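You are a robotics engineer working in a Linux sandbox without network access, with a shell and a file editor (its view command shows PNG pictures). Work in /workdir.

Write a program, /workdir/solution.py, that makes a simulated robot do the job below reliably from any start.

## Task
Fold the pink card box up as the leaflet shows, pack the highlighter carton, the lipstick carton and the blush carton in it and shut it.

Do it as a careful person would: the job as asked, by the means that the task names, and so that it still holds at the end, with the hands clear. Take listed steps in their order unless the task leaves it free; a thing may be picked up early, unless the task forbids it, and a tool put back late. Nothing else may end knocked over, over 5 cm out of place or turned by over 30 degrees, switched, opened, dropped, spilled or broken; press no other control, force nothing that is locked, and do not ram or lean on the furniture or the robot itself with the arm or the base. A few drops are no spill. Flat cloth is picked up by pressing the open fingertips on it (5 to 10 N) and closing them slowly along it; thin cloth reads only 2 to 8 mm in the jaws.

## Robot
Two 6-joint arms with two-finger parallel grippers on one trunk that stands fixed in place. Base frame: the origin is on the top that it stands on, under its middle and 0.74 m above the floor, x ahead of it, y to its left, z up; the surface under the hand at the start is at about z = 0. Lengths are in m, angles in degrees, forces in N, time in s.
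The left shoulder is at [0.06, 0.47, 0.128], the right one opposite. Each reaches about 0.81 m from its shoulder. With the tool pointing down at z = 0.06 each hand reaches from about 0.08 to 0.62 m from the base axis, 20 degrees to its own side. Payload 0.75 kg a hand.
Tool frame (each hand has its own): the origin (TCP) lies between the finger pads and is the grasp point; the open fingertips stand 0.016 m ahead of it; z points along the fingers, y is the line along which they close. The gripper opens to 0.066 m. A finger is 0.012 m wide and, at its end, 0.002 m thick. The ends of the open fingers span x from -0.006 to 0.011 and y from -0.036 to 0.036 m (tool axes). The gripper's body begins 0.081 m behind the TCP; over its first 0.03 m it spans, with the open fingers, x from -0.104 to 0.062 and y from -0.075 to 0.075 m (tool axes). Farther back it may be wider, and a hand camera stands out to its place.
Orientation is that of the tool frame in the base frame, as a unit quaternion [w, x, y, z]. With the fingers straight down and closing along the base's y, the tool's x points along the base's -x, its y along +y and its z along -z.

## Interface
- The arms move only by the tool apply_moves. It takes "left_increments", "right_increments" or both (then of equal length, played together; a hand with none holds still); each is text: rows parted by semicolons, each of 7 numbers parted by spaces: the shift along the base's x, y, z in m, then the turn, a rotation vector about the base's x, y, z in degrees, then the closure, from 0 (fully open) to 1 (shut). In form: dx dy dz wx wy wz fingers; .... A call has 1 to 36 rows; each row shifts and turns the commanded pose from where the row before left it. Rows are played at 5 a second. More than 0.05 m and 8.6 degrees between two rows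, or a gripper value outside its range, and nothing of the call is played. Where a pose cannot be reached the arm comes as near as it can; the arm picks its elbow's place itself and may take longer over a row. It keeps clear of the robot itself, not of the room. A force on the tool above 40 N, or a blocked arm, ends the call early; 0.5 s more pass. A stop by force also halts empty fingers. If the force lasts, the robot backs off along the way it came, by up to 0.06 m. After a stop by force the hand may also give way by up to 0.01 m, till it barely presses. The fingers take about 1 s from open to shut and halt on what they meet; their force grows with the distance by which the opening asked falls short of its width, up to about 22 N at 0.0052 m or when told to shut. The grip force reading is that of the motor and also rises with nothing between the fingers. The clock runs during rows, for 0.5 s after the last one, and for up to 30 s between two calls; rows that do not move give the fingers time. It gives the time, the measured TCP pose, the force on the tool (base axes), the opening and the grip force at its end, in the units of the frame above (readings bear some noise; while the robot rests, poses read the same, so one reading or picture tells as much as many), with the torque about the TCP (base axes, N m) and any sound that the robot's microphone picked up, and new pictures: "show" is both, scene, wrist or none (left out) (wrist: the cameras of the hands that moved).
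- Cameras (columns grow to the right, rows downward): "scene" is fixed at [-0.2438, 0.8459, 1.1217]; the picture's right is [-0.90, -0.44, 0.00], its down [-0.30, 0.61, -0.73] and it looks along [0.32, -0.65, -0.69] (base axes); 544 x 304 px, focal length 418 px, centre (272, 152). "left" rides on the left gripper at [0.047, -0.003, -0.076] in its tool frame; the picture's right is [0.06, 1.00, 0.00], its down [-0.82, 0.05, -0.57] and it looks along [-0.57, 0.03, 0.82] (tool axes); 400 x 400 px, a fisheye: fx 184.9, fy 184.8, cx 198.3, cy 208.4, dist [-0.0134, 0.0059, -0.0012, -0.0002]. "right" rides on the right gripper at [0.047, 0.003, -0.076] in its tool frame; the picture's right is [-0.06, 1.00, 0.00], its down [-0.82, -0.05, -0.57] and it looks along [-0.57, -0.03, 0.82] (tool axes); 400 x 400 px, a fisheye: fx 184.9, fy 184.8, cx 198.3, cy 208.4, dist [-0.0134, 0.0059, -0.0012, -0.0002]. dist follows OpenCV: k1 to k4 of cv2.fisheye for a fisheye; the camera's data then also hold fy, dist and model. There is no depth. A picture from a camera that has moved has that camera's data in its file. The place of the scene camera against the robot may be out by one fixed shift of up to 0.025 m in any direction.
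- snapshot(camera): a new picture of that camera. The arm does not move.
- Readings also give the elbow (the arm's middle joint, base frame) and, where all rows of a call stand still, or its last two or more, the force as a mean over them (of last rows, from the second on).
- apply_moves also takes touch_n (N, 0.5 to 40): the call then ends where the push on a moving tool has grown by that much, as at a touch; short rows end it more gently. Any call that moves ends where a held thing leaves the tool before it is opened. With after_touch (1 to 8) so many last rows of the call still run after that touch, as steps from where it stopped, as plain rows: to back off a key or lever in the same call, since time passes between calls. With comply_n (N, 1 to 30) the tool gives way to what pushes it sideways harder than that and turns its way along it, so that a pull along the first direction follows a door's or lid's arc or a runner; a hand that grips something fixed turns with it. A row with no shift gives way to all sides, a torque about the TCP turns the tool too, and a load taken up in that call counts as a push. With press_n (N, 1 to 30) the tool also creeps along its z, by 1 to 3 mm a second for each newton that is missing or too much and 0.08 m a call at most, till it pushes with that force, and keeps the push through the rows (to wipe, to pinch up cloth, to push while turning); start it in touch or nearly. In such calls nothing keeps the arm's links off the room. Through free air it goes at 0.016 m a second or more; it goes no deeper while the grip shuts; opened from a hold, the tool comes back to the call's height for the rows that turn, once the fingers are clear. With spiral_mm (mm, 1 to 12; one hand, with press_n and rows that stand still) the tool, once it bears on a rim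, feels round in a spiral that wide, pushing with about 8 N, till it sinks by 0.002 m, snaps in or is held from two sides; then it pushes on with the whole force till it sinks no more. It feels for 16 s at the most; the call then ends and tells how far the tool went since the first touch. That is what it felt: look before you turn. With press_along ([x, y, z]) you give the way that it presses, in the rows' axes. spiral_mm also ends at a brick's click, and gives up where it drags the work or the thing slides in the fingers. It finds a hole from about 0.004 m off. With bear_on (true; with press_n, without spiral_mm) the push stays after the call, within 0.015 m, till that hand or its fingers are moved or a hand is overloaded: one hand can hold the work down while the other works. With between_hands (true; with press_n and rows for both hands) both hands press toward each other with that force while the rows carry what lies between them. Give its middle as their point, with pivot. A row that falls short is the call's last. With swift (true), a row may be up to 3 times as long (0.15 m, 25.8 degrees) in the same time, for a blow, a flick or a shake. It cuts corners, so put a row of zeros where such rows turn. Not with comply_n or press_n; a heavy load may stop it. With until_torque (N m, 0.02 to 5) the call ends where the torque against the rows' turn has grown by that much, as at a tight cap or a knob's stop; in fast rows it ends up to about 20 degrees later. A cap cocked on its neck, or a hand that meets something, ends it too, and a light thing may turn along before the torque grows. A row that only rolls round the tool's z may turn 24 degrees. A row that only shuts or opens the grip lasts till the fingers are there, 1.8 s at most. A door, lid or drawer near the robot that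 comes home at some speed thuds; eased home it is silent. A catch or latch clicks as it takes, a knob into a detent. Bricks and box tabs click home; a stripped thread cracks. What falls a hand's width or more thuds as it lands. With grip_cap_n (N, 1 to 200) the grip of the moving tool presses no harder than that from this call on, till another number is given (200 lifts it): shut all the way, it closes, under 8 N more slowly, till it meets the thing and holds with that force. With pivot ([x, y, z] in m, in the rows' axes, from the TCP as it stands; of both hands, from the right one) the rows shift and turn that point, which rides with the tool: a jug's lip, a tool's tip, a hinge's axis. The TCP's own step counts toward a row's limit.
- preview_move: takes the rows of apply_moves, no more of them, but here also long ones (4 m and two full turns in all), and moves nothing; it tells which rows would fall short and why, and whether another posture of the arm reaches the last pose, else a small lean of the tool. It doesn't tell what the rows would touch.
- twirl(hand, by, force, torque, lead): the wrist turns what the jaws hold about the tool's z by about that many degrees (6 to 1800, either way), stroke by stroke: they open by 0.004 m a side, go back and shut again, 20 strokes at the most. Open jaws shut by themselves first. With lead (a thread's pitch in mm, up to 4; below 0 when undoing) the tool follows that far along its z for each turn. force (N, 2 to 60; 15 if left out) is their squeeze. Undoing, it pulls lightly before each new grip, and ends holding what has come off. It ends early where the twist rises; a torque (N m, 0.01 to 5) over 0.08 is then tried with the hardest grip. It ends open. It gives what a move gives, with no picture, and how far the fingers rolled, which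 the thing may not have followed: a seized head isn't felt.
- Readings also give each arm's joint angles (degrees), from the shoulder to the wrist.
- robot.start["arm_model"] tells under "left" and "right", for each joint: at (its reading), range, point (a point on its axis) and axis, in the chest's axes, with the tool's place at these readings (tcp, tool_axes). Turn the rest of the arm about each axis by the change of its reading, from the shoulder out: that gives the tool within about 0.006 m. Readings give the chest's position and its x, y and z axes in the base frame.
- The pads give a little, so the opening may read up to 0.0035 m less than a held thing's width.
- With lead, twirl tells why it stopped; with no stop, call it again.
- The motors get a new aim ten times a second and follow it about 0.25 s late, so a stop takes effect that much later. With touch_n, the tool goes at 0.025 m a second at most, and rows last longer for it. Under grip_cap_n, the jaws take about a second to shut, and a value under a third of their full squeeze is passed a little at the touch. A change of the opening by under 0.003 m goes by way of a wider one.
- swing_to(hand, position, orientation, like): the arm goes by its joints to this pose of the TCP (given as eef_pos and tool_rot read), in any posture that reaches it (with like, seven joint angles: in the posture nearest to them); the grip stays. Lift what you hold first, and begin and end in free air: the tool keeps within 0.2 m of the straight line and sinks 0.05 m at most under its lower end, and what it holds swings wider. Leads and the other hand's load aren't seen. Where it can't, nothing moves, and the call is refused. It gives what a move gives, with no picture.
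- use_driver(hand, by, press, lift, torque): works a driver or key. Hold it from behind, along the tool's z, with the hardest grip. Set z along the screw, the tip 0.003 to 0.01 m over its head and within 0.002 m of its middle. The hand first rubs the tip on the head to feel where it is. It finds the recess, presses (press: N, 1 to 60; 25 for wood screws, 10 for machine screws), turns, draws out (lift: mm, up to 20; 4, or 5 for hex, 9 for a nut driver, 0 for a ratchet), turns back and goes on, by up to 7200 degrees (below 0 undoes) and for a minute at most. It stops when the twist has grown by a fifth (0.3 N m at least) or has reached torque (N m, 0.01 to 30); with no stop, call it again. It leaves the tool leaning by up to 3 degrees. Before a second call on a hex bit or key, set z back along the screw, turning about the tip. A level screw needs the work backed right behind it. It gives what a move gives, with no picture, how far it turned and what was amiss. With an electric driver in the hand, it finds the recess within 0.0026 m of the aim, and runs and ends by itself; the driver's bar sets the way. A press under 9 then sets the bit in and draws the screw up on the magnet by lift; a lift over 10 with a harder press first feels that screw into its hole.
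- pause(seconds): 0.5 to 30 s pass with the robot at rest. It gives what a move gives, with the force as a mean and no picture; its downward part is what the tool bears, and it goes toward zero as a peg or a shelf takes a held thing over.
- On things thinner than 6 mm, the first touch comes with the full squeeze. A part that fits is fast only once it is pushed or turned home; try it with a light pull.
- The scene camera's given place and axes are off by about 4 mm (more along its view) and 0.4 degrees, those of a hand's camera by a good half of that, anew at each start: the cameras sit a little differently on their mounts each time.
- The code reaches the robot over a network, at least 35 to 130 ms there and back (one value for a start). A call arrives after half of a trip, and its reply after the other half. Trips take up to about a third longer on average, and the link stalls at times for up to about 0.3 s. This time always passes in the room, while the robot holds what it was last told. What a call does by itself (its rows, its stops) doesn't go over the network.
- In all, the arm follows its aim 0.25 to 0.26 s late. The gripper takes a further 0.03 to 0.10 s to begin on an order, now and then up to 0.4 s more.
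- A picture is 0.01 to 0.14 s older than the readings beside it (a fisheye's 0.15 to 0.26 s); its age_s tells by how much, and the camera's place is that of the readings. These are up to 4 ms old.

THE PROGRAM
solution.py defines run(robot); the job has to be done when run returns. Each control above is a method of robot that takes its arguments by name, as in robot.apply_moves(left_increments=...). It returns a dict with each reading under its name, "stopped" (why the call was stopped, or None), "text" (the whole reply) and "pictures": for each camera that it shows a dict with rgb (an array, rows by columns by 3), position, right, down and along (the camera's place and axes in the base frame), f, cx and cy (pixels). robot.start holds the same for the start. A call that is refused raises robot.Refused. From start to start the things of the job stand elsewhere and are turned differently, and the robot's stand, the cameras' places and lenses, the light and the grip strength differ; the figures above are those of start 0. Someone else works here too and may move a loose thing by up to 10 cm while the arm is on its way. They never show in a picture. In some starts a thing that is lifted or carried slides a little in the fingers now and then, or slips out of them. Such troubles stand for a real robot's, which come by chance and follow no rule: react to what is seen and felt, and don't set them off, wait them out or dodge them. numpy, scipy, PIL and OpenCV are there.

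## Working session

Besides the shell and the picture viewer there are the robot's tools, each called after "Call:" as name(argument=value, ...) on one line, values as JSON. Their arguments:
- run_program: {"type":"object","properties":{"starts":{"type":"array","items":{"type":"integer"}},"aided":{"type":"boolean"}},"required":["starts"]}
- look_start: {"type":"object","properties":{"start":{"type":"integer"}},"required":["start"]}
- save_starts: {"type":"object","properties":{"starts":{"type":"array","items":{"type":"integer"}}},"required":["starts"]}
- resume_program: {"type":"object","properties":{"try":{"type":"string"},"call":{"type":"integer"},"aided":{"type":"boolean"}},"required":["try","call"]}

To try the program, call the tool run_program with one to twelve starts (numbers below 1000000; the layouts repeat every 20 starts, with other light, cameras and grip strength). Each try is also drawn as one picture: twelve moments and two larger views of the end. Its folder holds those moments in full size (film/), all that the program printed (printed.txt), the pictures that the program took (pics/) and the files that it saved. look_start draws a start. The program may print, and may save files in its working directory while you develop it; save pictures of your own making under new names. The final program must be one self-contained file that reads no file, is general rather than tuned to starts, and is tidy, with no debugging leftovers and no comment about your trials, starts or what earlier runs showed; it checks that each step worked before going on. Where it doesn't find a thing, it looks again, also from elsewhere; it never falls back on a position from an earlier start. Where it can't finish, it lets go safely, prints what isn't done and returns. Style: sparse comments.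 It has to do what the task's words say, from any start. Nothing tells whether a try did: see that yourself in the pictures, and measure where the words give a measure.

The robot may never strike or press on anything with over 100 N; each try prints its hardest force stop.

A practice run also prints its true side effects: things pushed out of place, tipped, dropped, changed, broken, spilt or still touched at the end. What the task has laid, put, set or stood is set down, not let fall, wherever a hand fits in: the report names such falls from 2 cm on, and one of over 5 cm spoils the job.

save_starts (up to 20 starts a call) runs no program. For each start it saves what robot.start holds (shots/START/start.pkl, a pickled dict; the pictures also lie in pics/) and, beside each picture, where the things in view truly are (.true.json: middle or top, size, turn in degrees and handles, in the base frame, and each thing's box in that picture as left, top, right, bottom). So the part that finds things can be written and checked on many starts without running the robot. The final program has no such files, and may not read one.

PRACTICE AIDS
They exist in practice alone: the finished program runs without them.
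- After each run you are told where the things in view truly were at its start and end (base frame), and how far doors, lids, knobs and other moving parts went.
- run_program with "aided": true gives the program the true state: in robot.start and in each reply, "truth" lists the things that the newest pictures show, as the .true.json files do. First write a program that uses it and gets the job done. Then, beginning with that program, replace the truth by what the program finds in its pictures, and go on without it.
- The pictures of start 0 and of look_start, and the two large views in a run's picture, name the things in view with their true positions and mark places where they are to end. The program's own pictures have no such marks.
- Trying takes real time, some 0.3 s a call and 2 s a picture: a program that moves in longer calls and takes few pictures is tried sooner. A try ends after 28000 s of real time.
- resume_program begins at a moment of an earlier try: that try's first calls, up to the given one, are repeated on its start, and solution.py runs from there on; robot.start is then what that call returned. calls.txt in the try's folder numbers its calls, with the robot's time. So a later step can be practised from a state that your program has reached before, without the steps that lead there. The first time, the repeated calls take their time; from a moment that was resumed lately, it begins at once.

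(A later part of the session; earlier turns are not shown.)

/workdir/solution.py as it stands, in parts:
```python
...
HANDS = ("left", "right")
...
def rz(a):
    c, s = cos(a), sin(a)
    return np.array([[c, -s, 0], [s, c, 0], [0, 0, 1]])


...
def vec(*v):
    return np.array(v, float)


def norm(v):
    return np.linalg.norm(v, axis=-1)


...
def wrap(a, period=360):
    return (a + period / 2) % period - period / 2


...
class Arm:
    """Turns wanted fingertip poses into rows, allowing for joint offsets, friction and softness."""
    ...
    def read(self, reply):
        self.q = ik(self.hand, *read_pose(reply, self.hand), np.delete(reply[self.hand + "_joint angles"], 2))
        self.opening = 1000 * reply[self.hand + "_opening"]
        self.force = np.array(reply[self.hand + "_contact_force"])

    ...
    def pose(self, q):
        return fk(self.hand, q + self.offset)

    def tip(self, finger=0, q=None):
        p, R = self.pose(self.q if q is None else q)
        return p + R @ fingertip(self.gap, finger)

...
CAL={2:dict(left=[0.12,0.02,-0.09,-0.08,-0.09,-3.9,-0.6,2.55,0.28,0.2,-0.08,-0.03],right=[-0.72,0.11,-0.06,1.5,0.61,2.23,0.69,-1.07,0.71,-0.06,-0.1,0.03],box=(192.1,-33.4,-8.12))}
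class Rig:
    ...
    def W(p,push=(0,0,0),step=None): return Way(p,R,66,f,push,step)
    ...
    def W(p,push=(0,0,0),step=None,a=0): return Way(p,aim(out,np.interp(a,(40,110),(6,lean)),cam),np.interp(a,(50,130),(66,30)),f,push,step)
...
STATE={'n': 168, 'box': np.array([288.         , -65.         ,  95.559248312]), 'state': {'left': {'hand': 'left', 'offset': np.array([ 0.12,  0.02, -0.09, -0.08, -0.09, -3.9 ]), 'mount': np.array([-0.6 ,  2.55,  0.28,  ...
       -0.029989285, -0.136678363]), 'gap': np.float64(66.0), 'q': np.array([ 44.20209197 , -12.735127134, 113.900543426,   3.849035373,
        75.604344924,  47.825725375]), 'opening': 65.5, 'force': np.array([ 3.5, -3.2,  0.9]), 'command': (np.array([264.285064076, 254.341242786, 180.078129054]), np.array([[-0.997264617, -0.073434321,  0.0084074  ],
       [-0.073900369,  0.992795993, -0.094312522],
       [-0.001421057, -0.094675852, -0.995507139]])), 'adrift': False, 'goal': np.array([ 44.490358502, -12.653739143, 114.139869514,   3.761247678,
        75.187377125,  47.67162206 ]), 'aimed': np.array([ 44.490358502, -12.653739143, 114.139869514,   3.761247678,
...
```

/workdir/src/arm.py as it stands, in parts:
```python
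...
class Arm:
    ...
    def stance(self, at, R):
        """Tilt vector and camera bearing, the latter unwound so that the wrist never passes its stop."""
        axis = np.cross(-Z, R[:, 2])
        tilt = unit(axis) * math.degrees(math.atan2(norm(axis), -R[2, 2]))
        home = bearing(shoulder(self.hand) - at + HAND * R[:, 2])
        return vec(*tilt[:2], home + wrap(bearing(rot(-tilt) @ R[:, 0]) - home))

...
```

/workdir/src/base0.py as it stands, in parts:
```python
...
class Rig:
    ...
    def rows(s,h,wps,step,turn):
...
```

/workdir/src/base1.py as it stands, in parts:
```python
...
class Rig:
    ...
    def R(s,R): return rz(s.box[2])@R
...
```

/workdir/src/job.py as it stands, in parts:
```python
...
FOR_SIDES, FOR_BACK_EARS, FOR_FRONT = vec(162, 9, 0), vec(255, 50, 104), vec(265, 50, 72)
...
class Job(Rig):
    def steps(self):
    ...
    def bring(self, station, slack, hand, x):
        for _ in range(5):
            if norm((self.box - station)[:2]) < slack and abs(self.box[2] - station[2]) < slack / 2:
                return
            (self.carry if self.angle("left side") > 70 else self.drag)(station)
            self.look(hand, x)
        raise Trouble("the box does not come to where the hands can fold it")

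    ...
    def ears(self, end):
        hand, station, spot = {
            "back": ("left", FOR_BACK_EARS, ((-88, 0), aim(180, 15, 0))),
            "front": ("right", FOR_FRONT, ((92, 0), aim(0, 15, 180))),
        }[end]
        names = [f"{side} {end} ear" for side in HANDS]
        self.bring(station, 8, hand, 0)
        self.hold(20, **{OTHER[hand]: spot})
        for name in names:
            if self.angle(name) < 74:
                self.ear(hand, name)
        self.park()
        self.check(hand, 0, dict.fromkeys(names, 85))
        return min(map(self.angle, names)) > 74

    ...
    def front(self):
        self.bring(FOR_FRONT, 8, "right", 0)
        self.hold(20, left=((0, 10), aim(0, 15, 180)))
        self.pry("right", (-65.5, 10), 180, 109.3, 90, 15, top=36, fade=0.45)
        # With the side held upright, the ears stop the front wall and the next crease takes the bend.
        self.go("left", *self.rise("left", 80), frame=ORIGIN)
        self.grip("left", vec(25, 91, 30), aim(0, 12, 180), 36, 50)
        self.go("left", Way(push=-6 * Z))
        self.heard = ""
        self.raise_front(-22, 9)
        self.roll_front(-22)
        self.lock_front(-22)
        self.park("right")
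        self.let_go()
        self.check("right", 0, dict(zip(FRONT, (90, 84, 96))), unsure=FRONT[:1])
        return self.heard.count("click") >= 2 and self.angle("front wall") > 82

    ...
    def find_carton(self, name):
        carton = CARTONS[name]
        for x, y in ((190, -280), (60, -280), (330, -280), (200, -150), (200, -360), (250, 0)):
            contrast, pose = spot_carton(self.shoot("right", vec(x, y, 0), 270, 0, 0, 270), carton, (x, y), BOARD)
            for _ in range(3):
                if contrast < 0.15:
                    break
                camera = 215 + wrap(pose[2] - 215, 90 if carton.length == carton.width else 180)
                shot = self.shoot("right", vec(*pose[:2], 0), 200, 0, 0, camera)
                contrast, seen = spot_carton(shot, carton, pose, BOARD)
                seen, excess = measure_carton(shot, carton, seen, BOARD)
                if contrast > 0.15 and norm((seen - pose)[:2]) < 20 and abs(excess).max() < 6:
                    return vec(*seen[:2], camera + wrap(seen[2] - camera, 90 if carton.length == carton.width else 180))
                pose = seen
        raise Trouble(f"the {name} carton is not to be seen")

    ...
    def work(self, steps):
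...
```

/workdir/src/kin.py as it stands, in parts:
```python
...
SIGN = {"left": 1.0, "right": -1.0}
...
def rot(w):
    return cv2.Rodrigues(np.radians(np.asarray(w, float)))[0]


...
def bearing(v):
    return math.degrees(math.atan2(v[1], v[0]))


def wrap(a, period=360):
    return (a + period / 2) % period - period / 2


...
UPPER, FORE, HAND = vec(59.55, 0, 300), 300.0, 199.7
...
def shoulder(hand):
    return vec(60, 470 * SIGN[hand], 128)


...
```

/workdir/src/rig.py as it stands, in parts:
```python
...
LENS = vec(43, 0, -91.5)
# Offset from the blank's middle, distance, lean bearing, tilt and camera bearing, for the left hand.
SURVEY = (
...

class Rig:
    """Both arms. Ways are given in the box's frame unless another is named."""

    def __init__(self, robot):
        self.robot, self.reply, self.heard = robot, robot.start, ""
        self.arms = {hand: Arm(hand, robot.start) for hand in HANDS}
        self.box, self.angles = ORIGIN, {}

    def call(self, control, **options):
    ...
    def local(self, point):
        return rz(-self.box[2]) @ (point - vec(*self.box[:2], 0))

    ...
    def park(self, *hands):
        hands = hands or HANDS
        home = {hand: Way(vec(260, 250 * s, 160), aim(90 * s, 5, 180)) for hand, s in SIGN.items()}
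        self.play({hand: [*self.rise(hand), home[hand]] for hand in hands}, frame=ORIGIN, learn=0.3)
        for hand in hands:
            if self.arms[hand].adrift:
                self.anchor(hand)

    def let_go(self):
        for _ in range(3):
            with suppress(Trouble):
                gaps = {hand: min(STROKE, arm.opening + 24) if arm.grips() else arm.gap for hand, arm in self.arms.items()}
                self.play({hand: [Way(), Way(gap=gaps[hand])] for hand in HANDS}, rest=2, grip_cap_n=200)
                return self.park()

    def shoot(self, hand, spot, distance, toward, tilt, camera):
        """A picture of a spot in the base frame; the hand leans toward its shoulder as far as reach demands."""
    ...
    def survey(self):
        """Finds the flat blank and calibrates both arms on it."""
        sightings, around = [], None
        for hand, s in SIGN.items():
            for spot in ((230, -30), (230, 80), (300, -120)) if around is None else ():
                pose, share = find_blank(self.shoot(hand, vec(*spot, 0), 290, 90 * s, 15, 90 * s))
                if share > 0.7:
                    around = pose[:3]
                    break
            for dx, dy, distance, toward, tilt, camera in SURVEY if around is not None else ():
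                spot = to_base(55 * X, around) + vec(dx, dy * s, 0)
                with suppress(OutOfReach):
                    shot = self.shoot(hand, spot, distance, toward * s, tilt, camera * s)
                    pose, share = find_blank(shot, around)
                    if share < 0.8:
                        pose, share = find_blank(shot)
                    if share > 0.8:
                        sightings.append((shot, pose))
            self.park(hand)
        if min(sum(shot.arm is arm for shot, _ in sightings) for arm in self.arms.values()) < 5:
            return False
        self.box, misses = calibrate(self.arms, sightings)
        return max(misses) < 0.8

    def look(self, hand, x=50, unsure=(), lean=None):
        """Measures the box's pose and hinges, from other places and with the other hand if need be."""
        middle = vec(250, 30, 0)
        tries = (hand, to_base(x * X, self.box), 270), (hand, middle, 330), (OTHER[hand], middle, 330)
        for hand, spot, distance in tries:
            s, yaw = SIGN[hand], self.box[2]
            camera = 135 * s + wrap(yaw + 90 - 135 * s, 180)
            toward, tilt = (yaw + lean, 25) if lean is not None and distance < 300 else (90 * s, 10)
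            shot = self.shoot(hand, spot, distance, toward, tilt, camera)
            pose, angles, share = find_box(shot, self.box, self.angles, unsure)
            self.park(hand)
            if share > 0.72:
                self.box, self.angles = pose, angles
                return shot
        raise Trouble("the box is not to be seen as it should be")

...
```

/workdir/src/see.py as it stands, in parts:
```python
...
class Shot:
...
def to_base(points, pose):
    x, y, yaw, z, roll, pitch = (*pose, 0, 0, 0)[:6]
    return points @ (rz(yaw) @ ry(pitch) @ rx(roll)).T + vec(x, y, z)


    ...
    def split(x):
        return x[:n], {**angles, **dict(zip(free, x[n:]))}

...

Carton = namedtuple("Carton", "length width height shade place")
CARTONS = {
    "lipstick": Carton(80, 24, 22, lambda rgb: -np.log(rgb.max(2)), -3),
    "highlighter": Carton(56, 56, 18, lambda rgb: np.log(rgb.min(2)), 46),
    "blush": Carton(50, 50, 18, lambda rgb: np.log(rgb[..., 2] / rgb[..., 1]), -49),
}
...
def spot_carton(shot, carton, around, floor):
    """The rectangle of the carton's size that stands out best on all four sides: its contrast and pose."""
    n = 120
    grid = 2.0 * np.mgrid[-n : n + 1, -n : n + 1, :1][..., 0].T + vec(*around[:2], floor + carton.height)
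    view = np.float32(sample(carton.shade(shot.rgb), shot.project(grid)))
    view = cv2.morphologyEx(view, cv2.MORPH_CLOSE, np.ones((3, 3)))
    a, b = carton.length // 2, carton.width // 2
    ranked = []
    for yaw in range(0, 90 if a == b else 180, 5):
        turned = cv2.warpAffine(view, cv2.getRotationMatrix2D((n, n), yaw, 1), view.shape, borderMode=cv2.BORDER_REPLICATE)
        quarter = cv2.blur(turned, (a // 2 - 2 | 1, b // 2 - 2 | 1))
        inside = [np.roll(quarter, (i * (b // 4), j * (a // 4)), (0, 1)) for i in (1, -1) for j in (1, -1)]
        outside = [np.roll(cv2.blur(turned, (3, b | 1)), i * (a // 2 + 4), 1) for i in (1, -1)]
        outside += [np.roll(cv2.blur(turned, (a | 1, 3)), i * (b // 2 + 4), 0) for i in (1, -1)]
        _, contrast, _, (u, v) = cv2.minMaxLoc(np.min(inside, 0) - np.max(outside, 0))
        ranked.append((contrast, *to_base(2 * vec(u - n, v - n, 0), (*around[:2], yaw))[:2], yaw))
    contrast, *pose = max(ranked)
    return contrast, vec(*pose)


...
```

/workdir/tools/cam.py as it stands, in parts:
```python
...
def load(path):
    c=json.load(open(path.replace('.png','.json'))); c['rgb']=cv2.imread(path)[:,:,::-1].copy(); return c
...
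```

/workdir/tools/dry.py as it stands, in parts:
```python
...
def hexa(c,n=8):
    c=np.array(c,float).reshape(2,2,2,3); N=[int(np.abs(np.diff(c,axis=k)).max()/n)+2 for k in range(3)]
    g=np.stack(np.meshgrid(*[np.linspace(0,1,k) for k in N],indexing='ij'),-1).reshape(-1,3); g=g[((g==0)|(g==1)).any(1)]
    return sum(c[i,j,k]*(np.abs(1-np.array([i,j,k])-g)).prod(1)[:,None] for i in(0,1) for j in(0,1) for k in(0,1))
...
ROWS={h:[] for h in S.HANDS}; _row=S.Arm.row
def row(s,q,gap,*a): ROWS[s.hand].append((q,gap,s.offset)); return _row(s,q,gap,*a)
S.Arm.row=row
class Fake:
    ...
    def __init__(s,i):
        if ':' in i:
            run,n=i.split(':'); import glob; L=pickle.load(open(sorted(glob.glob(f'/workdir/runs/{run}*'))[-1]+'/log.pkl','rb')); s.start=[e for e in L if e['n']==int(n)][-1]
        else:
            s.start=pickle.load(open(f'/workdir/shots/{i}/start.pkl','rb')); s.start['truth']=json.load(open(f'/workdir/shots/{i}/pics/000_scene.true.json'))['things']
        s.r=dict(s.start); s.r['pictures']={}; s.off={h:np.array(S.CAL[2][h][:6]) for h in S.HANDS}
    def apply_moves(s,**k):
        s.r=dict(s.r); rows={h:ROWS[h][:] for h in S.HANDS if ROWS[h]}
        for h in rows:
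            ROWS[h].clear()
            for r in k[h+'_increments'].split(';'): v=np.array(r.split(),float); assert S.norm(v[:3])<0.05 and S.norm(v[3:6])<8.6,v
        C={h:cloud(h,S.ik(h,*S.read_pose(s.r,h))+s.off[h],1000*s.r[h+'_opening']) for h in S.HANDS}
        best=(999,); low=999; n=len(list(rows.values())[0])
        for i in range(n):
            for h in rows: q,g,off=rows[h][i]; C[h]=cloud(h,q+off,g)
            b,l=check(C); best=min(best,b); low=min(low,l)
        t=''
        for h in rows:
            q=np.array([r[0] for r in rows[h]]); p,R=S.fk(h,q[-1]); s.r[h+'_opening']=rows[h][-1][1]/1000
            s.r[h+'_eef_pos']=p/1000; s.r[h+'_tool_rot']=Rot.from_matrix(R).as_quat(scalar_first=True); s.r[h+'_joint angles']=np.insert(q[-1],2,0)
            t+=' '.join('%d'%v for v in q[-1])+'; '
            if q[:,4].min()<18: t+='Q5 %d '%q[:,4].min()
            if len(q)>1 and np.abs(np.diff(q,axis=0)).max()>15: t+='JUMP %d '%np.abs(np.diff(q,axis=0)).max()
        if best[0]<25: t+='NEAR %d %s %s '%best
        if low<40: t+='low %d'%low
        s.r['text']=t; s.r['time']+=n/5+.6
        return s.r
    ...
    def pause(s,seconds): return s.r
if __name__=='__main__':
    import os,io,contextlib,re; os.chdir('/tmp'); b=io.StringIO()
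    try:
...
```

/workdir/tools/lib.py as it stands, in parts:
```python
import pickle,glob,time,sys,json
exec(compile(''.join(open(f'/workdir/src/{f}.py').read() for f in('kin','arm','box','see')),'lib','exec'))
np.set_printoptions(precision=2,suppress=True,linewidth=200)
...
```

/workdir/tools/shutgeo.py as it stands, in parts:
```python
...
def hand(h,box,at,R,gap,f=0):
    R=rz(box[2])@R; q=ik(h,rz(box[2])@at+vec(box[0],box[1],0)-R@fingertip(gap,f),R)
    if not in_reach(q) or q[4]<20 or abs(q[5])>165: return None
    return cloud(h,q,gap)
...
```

```bash
cd /workdir && sed -i 's/self.hold(20, \*\*{OTHER\[hand\]: spot})/self.hold(12, **{OTHER[hand]: spot})/; s/self.hold(20, left=((0, 10)/self.hold(22, left=((0, 10)/' src/job.py && cat > src/dev.py <<'E'


import pickle,copy,sys,traceback,time as _time
np.set_printoptions(precision=1, suppress=True, linewidth=200)
class D: log=[]; n=0; T={}; job=None; step=0; t0=_time.time(); pts={}
def tname(t): return t['name'].replace('pink card box ','').replace('lid flap','flap').replace('lid wing','wing')
def short(n): return ''.join(w[0] for w in n.split())
def truth(r):
    o=[]
    for t in r.get('truth',[]):
        t=dict(t); nm=tname(t); old=D.T.get(nm); D.T[nm]=t
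        if nm=='pink card box' or 'carton' in nm and 'goal' not in nm or 'board' in nm:
            if not old or norm(np.array(old['said'][0])-t['centre'])>0.0015 or old['said'][1]!=(t['yaw'],t.get('tilt',0)):
                o.insert(0,'%s(%s %d/%d)'%(nm[:4],' '.join('%d'%round(v*1000) for v in t['centre']),wrap(t['yaw']+90),t.get('tilt',0))); t['said']=(t['centre'],(t['yaw'],t.get('tilt',0)))
            else: t['said']=old['said']
        elif 'now' in t:
            t['said']=old['said'] if old else 0
            if abs(t['now']-t['said'])>1.5: o.append('%s=%.0f'%(short(nm),t['now'])); t['said']=t['now']
    return ' '.join(o)
def state(s): return copy.deepcopy(dict({k:v for k,v in vars(s).items() if k not in('robot','reply','arms')},arms={h:vars(a) for h,a in s.arms.items()}))
_call,_row=Rig.call,Arm.row
def row(s,q,gap,push,point): D.pts[s.hand]=point; return _row(s,q,gap,push,point)
Arm.row=row
def call(s,control,**k):
    if D.log: D.log[-1]['next']=D.step
    f=sys._getframe(1)
    while f.f_code.co_name in('play','go'): f=f.f_back
    tag=f.f_code.co_name; before=s.reply; goal={h:a.goal for h,a in s.arms.items()}
    try: return _call(s,control,**k)
    finally:
        r=s.reply; D.n+=r is not before; hs=[h for h in HANDS if h+'_increments' in k]; msg='#%d %s'%(D.n,tag); Rb=rz(-s.box[2])
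        for h in hs:
            a=s.arms[h]; t=[p+R@D.pts[h] for p,R in (a.pose(a.q),a.pose(goal[h]))]; b=s.local(t[0])
            msg+=' |%s%s e%s F%s'%(h[0],b if b[2]<8 else b.round().astype(int),Rb@(t[0]-t[1]),(Rb@r.get(h+'_mean force',r[h+'_contact_force'])).round().astype(int))
            if abs(a.opening-a.gap)>(.5 if a.gap<1 else 3): msg+=' o%.1f'%a.opening
        extra=[l[:110] for l in r['text'].split('\n') if not l.startswith(('left_','right_','chest','time','left joints','right joints','taken','stops so'))]
        print(' '.join(msg.split()).replace('[ ','['),extra or '',truth(r))
        D.log.append(dict(r,tag=tag,n=D.n,step=D.step,goal=goal,moved=hs,state=state(s),T={k:{f:t[f] for f in('now','said','centre','yaw','tilt') if f in t} for k,t in D.T.items()}))
Rig.call=call
_play=Rig.play
def play(s,*a,**k):
    if D.log: D.log[-1]['after']=state(s)
    return _play(s,*a,**k)
Rig.play=play
def spy(name,say):
    f=globals()[name]
    def g(*a,**k):
        r=f(*a,**k); print(' ',name,say(r,*a)); D.log[-1].setdefault('vision',[]).append((name,[x for x in a if not isinstance(x,(Shot,Carton))] if name!='calibrate' else None,copy.deepcopy(r))); return r
    globals()[name]=g
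def tbox(): t=D.T.get('pink card box'); return vec(1000*t['centre'][0],1000*t['centre'][1],wrap(t['yaw']+90)) if t else np.nan
def spies():
    spy('find_blank',lambda r,*a:'%s %.2f'%r)
    spy('calibrate',lambda r,arms,s:'%s err %s\n   %s\n   %s\n   %s'%(r[0],r[0]-tbox(),*(np.round(v,2).tolist() for v in (r[1],arms['left'].errors,arms['right'].errors))))
    spy('find_box',lambda r,*a:'%s err %s share %.2f '%(r[0],r[0]-tbox(),r[2])+' '.join('%s=%.0f(%.0f)'%(short(k),v,D.T.get(k,{}).get('now',np.nan)) for k,v in r[1].items()))
    spy('spot_carton',lambda r,*a:'%.2f %s'%r); spy('measure_carton',lambda r,*a:'%s %s'%r)
def numbered(i,name,f):
    def g(): D.step=i; print('== %d %s t=%.0f'%(i,name,D.job.reply['time'])); r=f(); print('== ->',r); return r
    return name,g
def run(robot):
    spies(); job=D.job=Job(robot)
    try:
        if STATE:
            D.n,D.T=STATE['n'],STATE['T']; st=STATE['state']
            for h,v in st.pop('arms').items(): vars(job.arms[h]).update(v); job.arms[h].read(robot.start)
            vars(job).update(st)
        else: truth(robot.start); job.let_go()
        main(job,[numbered(i,*s) for i,s in enumerate(job.steps())])
    except Exception: print(traceback.format_exc())
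    finally: pickle.dump(D.log,open('log.pkl','wb')); print('t=%.0f real %.0f'%(job.reply['time'],_time.time()-D.t0)+'\n'*2500)
def main(job,steps): job.work(steps[FIRST:LAST])
E
cat > mk <<'E'
#!/usr/bin/env python3
# ./mk final | ./mk [RUN_startN:CALL] [FIRST-LAST] [exp ...]
import sys,glob,pickle,re,numpy as np
a=sys.argv[1:]; st='None'; first,last=0,None
src=''.join(open(f'src/{f}.py').read() for f in('kin','arm','box','see','rig','job'))
if a==['final']: open('solution.py','w').write(src); sys.exit()
if a and ':' in a[0]:
    run,n=a.pop(0).split(':'); L=pickle.load(open(sorted(glob.glob(f'runs/{run}')or glob.glob(f'runs/{run}*'))[-1]+'/log.pkl','rb')); e=[e for e in L if e['n']==int(n)][-1]
    np.set_printoptions(precision=9); first=e.get('next',e['step']); st=repr(dict(n=e['n'],T=e['T'],state=e.get('after',e['state']))).replace('array(','np.array(')
if a and re.fullmatch(r'\d*-\d*',a[0]): f,l=a.pop(0).split('-'); first=int(f) if f else first; last=int(l)+1 if l else None
open('solution.py','w').write(src+''.join(open(f).read() for f in ['src/dev.py']+[f'exp/{x}.py' for x in a])+f'\nFIRST,LAST={first},{last}\nSTATE={st}\n'); print('steps',first,last)
E
python3 - <<'E'
s=open('tools/dry.py').read()
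s=s.replace('s.offset','s.errors[:6]').replace("s.off={h:np.array(S.CAL[2][h][:6]) for h in S.HANDS}","s.off={h:np.zeros(6) for h in S.HANDS}").replace("    fake=1\n","    class Refused(Exception): pass\n")
s=s.replace("s.r[h+'_opening']=rows[h][-1][1]/1000","s.r[h+'_opening']=max(rows[h][-1][1],W[0] if h=='right' else 1.4)/1000; s.r[h+'_contact_force']=-S.D.job.arms[h].push+(0,0,3*(S.D.job.arms[h].tip(q=q[-1])[2]<3.5))")
s=s.replace("if __name__","""W=[1.4]; CART={}
class Shot:
    def __init__(s,arm,r): s.arm=arm; W[0]=1.4
def setup(i):
    Q=np.load('/workdir/v/truepose.npy')[i]
    for t in json.load(open(f'/workdir/shots/{i}/pics/000_scene.true.json'))['things']+json.load(open(f'/workdir/shots/{i}/pics/000_right.true.json'))['things']:
        if t['name'].endswith('carton'): CART[round(t['size'][0]*1000)]=S.vec(1000*t['centre'][0],1000*t['centre'][1],t['yaw'])
    S.Shot=Shot; S.find_blank=lambda *a:(np.r_[Q,0,0,0],1); S.calibrate=lambda *a:(Q,[0]); S.find_box=lambda s,p,a,u:(p,a,1)
    def spot(s,c,around,floor):
        if floor==S.CARD: return 1,S.to_base(S.vec(1.6,c.place,0),S.D.job.box)
        W[0]=c.width-1; return 1,CART.get(c.length,S.vec(150,-280,0))
    S.spot_carton=spot; S.measure_carton=lambda s,c,p,f:(p,np.zeros(2))
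if __name__""").replace("os.chdir('/tmp');","os.chdir('/tmp'); setup(int(re.sub(r'.*start|:.*','',sys.argv[1]))%20);").replace("TROUBLE","Error|Not done|reach|not ")
open('tools/dry.py','w').write(s)
E
./mk && time python3 tools/dry.py 0 | cut -c1-200
```

```text
steps 0 None
finding the flat box: the left hand cannot reach [311. 225. 217.]
finding the flat box: the left hand cannot reach [311. 225. 217.]
finding the flat box: the left hand cannot reach [311. 225. 217.]
Not done: finding the flat box; raising the right side; raising the left side; turning in the back ears; turning in the front ears; rolling over and locking the front wall; folding the lid's flap; fol
t=21 real 0
real	0m1.062s
user	0m0.893s
sys	0m0.167s
```

```bash
cd /workdir && python3 tools/dry.py 0 v | cut -c1-200 | head -24
```

```text
#1 let_go |l[392 471 231] |r[344 -483 236] ['0 -3 91 0 93 0; -2 -12 99 0 93 -2; '] 
#2 let_go |l[392 471 231] |r[344 -483 236] ['0 -3 91 0 93 0; -2 -12 99 0 93 -2; '] 
#3 let_go |l[392 471 231] |r[344 -483 236] ['0 -3 91 0 93 0; -2 -12 99 0 93 -2; '] 
== 0 finding the flat box t=4
finding the flat box: the left hand cannot reach [311. 225. 217.]
#4 let_go |l[392 471 231] |r[344 -483 236] ['0 -3 91 0 93 0; -2 -12 99 0 93 -2; '] 
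#5 let_go |l[392 471 231] |r[344 -483 236] ['0 -3 91 0 93 0; -2 -12 99 0 93 -2; '] 
#6 let_go |l[392 471 231] |r[344 -483 236] ['0 -3 91 0 93 0; -2 -12 99 0 93 -2; '] 
== 0 finding the flat box t=8
finding the flat box: the left hand cannot reach [311. 225. 217.]
#7 let_go |l[392 471 231] |r[344 -483 236] ['0 -3 91 0 93 0; -2 -12 99 0 93 -2; '] 
#8 let_go |l[392 471 231] |r[344 -483 236] ['0 -3 91 0 93 0; -2 -12 99 0 93 -2; '] 
#9 let_go |l[392 471 231] |r[344 -483 236] ['0 -3 91 0 93 0; -2 -12 99 0 93 -2; '] 
== 0 finding the flat box t=13
finding the flat box: the left hand cannot reach [311. 225. 217.]
#10 let_go |l[392 471 231] |r[344 -483 236] ['0 -3 91 0 93 0; -2 -12 99 0 93 -2; '] 
#11 let_go |l[392 471 231] |r[344 -483 236] ['0 -3 91 0 93 0; -2 -12 99 0 93 -2; '] 
#12 let_go |l[392 471 231] |r[344 -483 236] ['0 -3 91 0 93 0; -2 -12 99 0 93 -2; '] 
#13 let_go |l[392 471 231] |r[344 -483 236] ['0 -3 91 0 93 0; -2 -12 99 0 93 -2; '] 
#14 let_go |l[392 471 231] |r[344 -483 236] ['0 -3 91 0 93 0; -2 -12 99 0 93 -2; '] 
#15 let_go |l[392 471 231] |r[344 -483 236] ['0 -3 91 0 93 0; -2 -12 99 0 93 -2; '] 
Not done: finding the flat box; raising the right side; raising the left side; turning in the back ears; turning in the front ears; rolling over and locking the front wall; folding the lid's flap; fol
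t=21 real 0
```

```bash
cd /workdir && python3 - <<'E'
s=open('src/kin.py').read()
s=s.replace('''def wrap(a, period=360):
    return (a + period / 2) % period - period / 2''','''def wrap(a, period=360, near=0):
    return near + (a - near + period / 2) % period - period / 2''')
open('src/kin.py','w').write(s)
s=open('src/arm.py').read()
s=s.replace('''home = bearing(shoulder(self.hand) - at + HAND * R[:, 2])
        return vec(*tilt[:2], home + wrap(bearing(rot(-tilt) @ R[:, 0]) - home))''','''home = wrap(bearing(shoulder(self.hand) - at + HAND * R[:, 2]), near=90 * SIGN[self.hand])
        return vec(*tilt[:2], wrap(bearing(rot(-tilt) @ R[:, 0]), near=home))''')
open('src/arm.py','w').write(s)
s=open('src/rig.py').read()
s=s.replace('135 * s + wrap(yaw + 90 - 135 * s, 180)','wrap(yaw + 90, 180, 135 * s)')
open('src/rig.py','w').write(s)
E
./mk && time python3 tools/dry.py 0 | cut -c1-200
```

```text
steps 0 None
#6 shoot |l[164 37 126] ['84 5 104 -19 52 -115; NEAR 17 l_d405 pole '] 
#8 shoot |l[194 -66 109] ['81 42 46 -14 88 -38; NEAR 18 l_d405 pole '] 
#13 shoot |l[326 -33 106] ['49 42 53 35 82 105; JUMP 17 '] 
#19 shoot |r[237 -181 115] ['65 -19 136 -22 31 81; JUMP 18 '] 
#46 fold |r[15 -52 11] ['71 17 108 9 36 64; NEAR 18 l_fish r_rail '] 
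#47 fold |r[15. -51.5 6. ] ['71 18 108 10 35 64; NEAR 17 l_fish r_rail '] 
#48 fold |r[15 -103 71] ['69 3 114 9 43 63; NEAR 19 l_fish r_rail '] 
#68 fold |l[15 52 11] ['71 15 112 10 34 63; NEAR 18 l_rail r_fish '] 
#69 fold |l[15. 51.5 6. ] ['71 15 112 10 34 63; NEAR 17 l_rail r_fish '] 
#70 fold |l[15 103 71] ['68 0 118 10 43 61; NEAR 19 l_rail r_fish '] 
#147 roll_front |r[-25 -22 42] ['65 34 71 0 73 83; NEAR 24 l_rail r_rail '] 
#148 roll_front |r[-29 -22 33] ['65 36 70 0 73 83; NEAR 22 l_rail r_rail '] 
#149 roll_front |r[-37 -22 23] ['65 36 72 0 71 83; NEAR 22 l_rail r_rail '] 
#150 lock_front |r[-38 -22 10] ['65 39 68 0 75 83; NEAR 22 l_rail r_rail '] 
#151 lock_front |r[-54 -22 10] ['65 39 68 0 75 83; NEAR 22 l_rail r_rail '] 
#152 lock_front |r[-63 -22 10] o1.4 ['65 38 71 0 73 83; NEAR 22 l_rail r_rail '] 
#153 lock_front |r[-63 -22 10] o1.4 ['65 38 71 0 73 83; NEAR 23 l_rail r_rail '] 
#187 roll_front |r[-25 -22 42] ['65 34 71 0 73 83; NEAR 24 l_rail r_rail '] 
#188 roll_front |r[-29 -22 33] ['65 36 70 0 73 83; NEAR 22 l_rail r_rail '] 
#189 roll_front |r[-37 -22 23] ['65 36 72 0 71 83; NEAR 22 l_rail r_rail '] 
#190 lock_front |r[-38 -22 10] ['65 39 68 0 75 83; NEAR 22 l_rail r_rail '] 
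#191 lock_front |r[-54 -22 10] ['65 39 68 0 75 83; NEAR 22 l_rail r_rail '] 
#192 lock_front |r[-63 -22 10] o1.4 ['65 38 71 0 73 83; NEAR 22 l_rail r_rail '] 
#193 lock_front |r[-63 -22 10] o1.4 ['65 38 71 0 73 83; NEAR 23 l_rail r_rail '] 
#227 roll_front |r[-25 -22 42] ['65 34 71 0 73 83; NEAR 24 l_rail r_rail '] 
#228 roll_front |r[-29 -22 33] ['65 36 70 0 73 83; NEAR 22 l_rail r_rail '] 
#229 roll_front |r[-37 -22 23] ['65 36 72 0 71 83; NEAR 22 l_rail r_rail '] 
#230 lock_front |r[-38 -22 10] ['65 39 68 0 75 83; NEAR 22 l_rail r_rail '] 
#231 lock_front |r[-54 -22 10] ['65 39 68 0 75 83; NEAR 22 l_rail r_rail '] 
#232 lock_front |r[-63 -22 10] o1.4 ['65 38 71 0 73 83; NEAR 22 l_rail r_rail '] 
#233 lock_front |r[-63 -22 10] o1.4 ['65 38 71 0 73 83; NEAR 23 l_rail r_rail '] 
Not done: rolling over and locking the front wall; folding the lid's flap; folding the left wing; folding the right wing; raising the back wall; packing the lipstick carton; packing the highlighter ca
t=568 real 5
real	0m5.653s
user	0m5.736s
sys	0m0.076s
```

```bash
cd /workdir && sed -i "s/        s.r\['text'\]=t;/        s.r['heard']='click, click'*(k.get('grip_cap_n')==6); s.r['text']=t;/" tools/dry.py && python3 - <<'E'
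s=open('src/rig.py').read()
a=s.index('# Offset from'); b=s.index('class Rig')
s=s[:a]+'''# Sideways offset from the blank, lean bearing, tilt and camera bearing, for the left hand.
SURVEY = (
    (50, 135, 25, -30), (50, 90, 35, 0), (50, 180, 15, 60), (50, 45, 35, 120),
    (50, 135, 35, 180), (0, 180, 25, 210), (50, 90, 35, 265), (-50, 45, 35, 240),
)


'''+s[b:]
s=s.replace("for dx, dy, distance, toward, tilt, camera in SURVEY","for aside, toward, tilt, camera in SURVEY").replace("spot = to_base(55 * X, around) + vec(dx, dy * s, 0)","spot = vec(265, to_base(55 * X, around)[1] + aside * s, 0)").replace("self.shoot(hand, spot, distance, toward * s,","self.shoot(hand, spot, 245, toward * s,")
open('src/rig.py','w').write(s)
s=open('src/job.py').read()
s=s.replace('215 + wrap(pose[2] - 215, 90 if carton.length == carton.width else 180)','wrap(pose[2], carton.period, 215)').replace('camera + wrap(seen[2] - camera, 90 if carton.length == carton.width else 180)','wrap(seen[2], carton.period, camera)').replace('90 if carton.length == carton.width else 180','carton.period')
open('src/job.py','w').write(s)
s=open('src/see.py').read()
s=s.replace('length width height shade place','length width height period shade place').replace('22, lambda','22, 180, lambda').replace('18, lambda','18, 90, lambda').replace('90 if a == b else 180','carton.period')
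open('src/see.py','w').write(s)
E
./mk && python3 tools/dry.py 0 | cut -c1-200 | grep -v -e fold -e _front
cat > exp/f1.py <<'E'
def main(job,steps):
    job.work(steps[:1])
    for name in CARTONS:
        with suppress(Trouble): print(name,job.find_carton(name),D.T.get(name+' carton',{}).get('said'))
    job.park('right'); job.bring(FOR_SIDES,5,'right',50); job.look('left')
E
./mk f1; for i in $(seq 0 19); do python3 tools/dry.py $i | cut -c1-150 | grep -v -e 'JUMP 1[0-9] .\]' -e '^t=' | sed "s/^/$i /"; done
```

```text
steps 0 None
#13 shoot |l[343 -35 102] ['48 46 47 35 85 105; JUMP 17 '] 
#19 shoot |r[242 -195 143] ['62 -24 134 -16 36 72; JUMP 16 '] 
#163 carry |l[0 91 32] o1.4 ['76 48 48 0 83 -8; NEAR 22 l_d405 r_fa '] 
#164 carry |l[0 91 32] ['76 48 48 0 83 -8; NEAR 22 l_d405 r_fa '] 
#165 park |l[315 -2 160] ['44 -12 114 3 75 43; JUMP 15 NEAR 9 l_d405 r_fa '] 
#175 pry |l[282.7 35. 0.3] ['57 7 124 3 43 60; NEAR 23 l_rail r_fish '] 
#176 pry |l[281 35 13] ['57 5 123 3 46 60; NEAR 22 l_rail r_fish '] 
#177 pry |l[268 35 32] ['58 5 119 2 50 62; NEAR 17 l_rail r_fish '] 
#178 pry |l[292 35 14] ['56 3 125 3 45 59; NEAR 18 l_rail r_fish '] 
#188 grip |l[0 91 32] ['76 48 48 0 83 -8; NEAR 16 l_d405 r_rail '] 
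#316 shut |l[-48 48 93] ['76 33 63 -3 92 -113; NEAR 21 l_rail r_rail '] 
#317 shut |l[-48 48 85] ['76 35 61 -4 94 -112; NEAR 15 l_rail r_rail '] 
#318 shut |l[-50 48 75] ['77 36 62 -4 92 -112; NEAR 14 l_rail r_rail '] 
#319 shut |l[-51 48 63] ['77 37 63 -4 90 -112; NEAR 14 l_rail r_rail '] 
#320 shut |l[-3 48 72] ['75 29 73 0 76 -114; NEAR 12 l_fa r_rail '] 
#321 shut |l[-6 48 68] ['74 27 77 1 70 -115; NEAR 13 l_fa r_rail '] 
#322 shut |l[-7 48 63] ['75 28 78 1 70 -115; NEAR 14 l_fa r_rail '] 
#323 shut |l[-7 48 59] ['75 28 78 1 69 -115; NEAR 14 l_fa r_rail '] 
#324 shut |l[-7 48 57] ['75 28 78 1 69 -115; NEAR 14 l_fa r_rail '] 
#325 park |l[230 20 160] ['44 -12 114 3 75 43; NEAR 13 l_fa r_rail '] 
t=809 real 7
steps 0 None
8 #6 shoot |l[185 10 122] ['81 10 98 -18 52 -119; NEAR 21 l_d405 pole '] 
11 #6 shoot |l[185 17 122] ['81 9 99 -18 51 -119; NEAR 23 l_d405 pole '] 
```

```bash
cd /workdir && sed -i 's/(50, 135, 25, -30)/(50, 110, 25, -30)/; s/vec(260, 250 \* s, 160)/vec(260, 280 * s, 160)/' src/rig.py && ./mk f1 && python3 tools/dry.py 8 | cut -c1-150
```

```text
steps 0 None
#17 shoot |r[205 -117 143] ['76 3 101 -15 72 -39; JUMP 15 '] 
#19 shoot |r[242 -221 143] ['58 -29 138 -12 37 66; JUMP 16 '] 
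t=119 real 1
```

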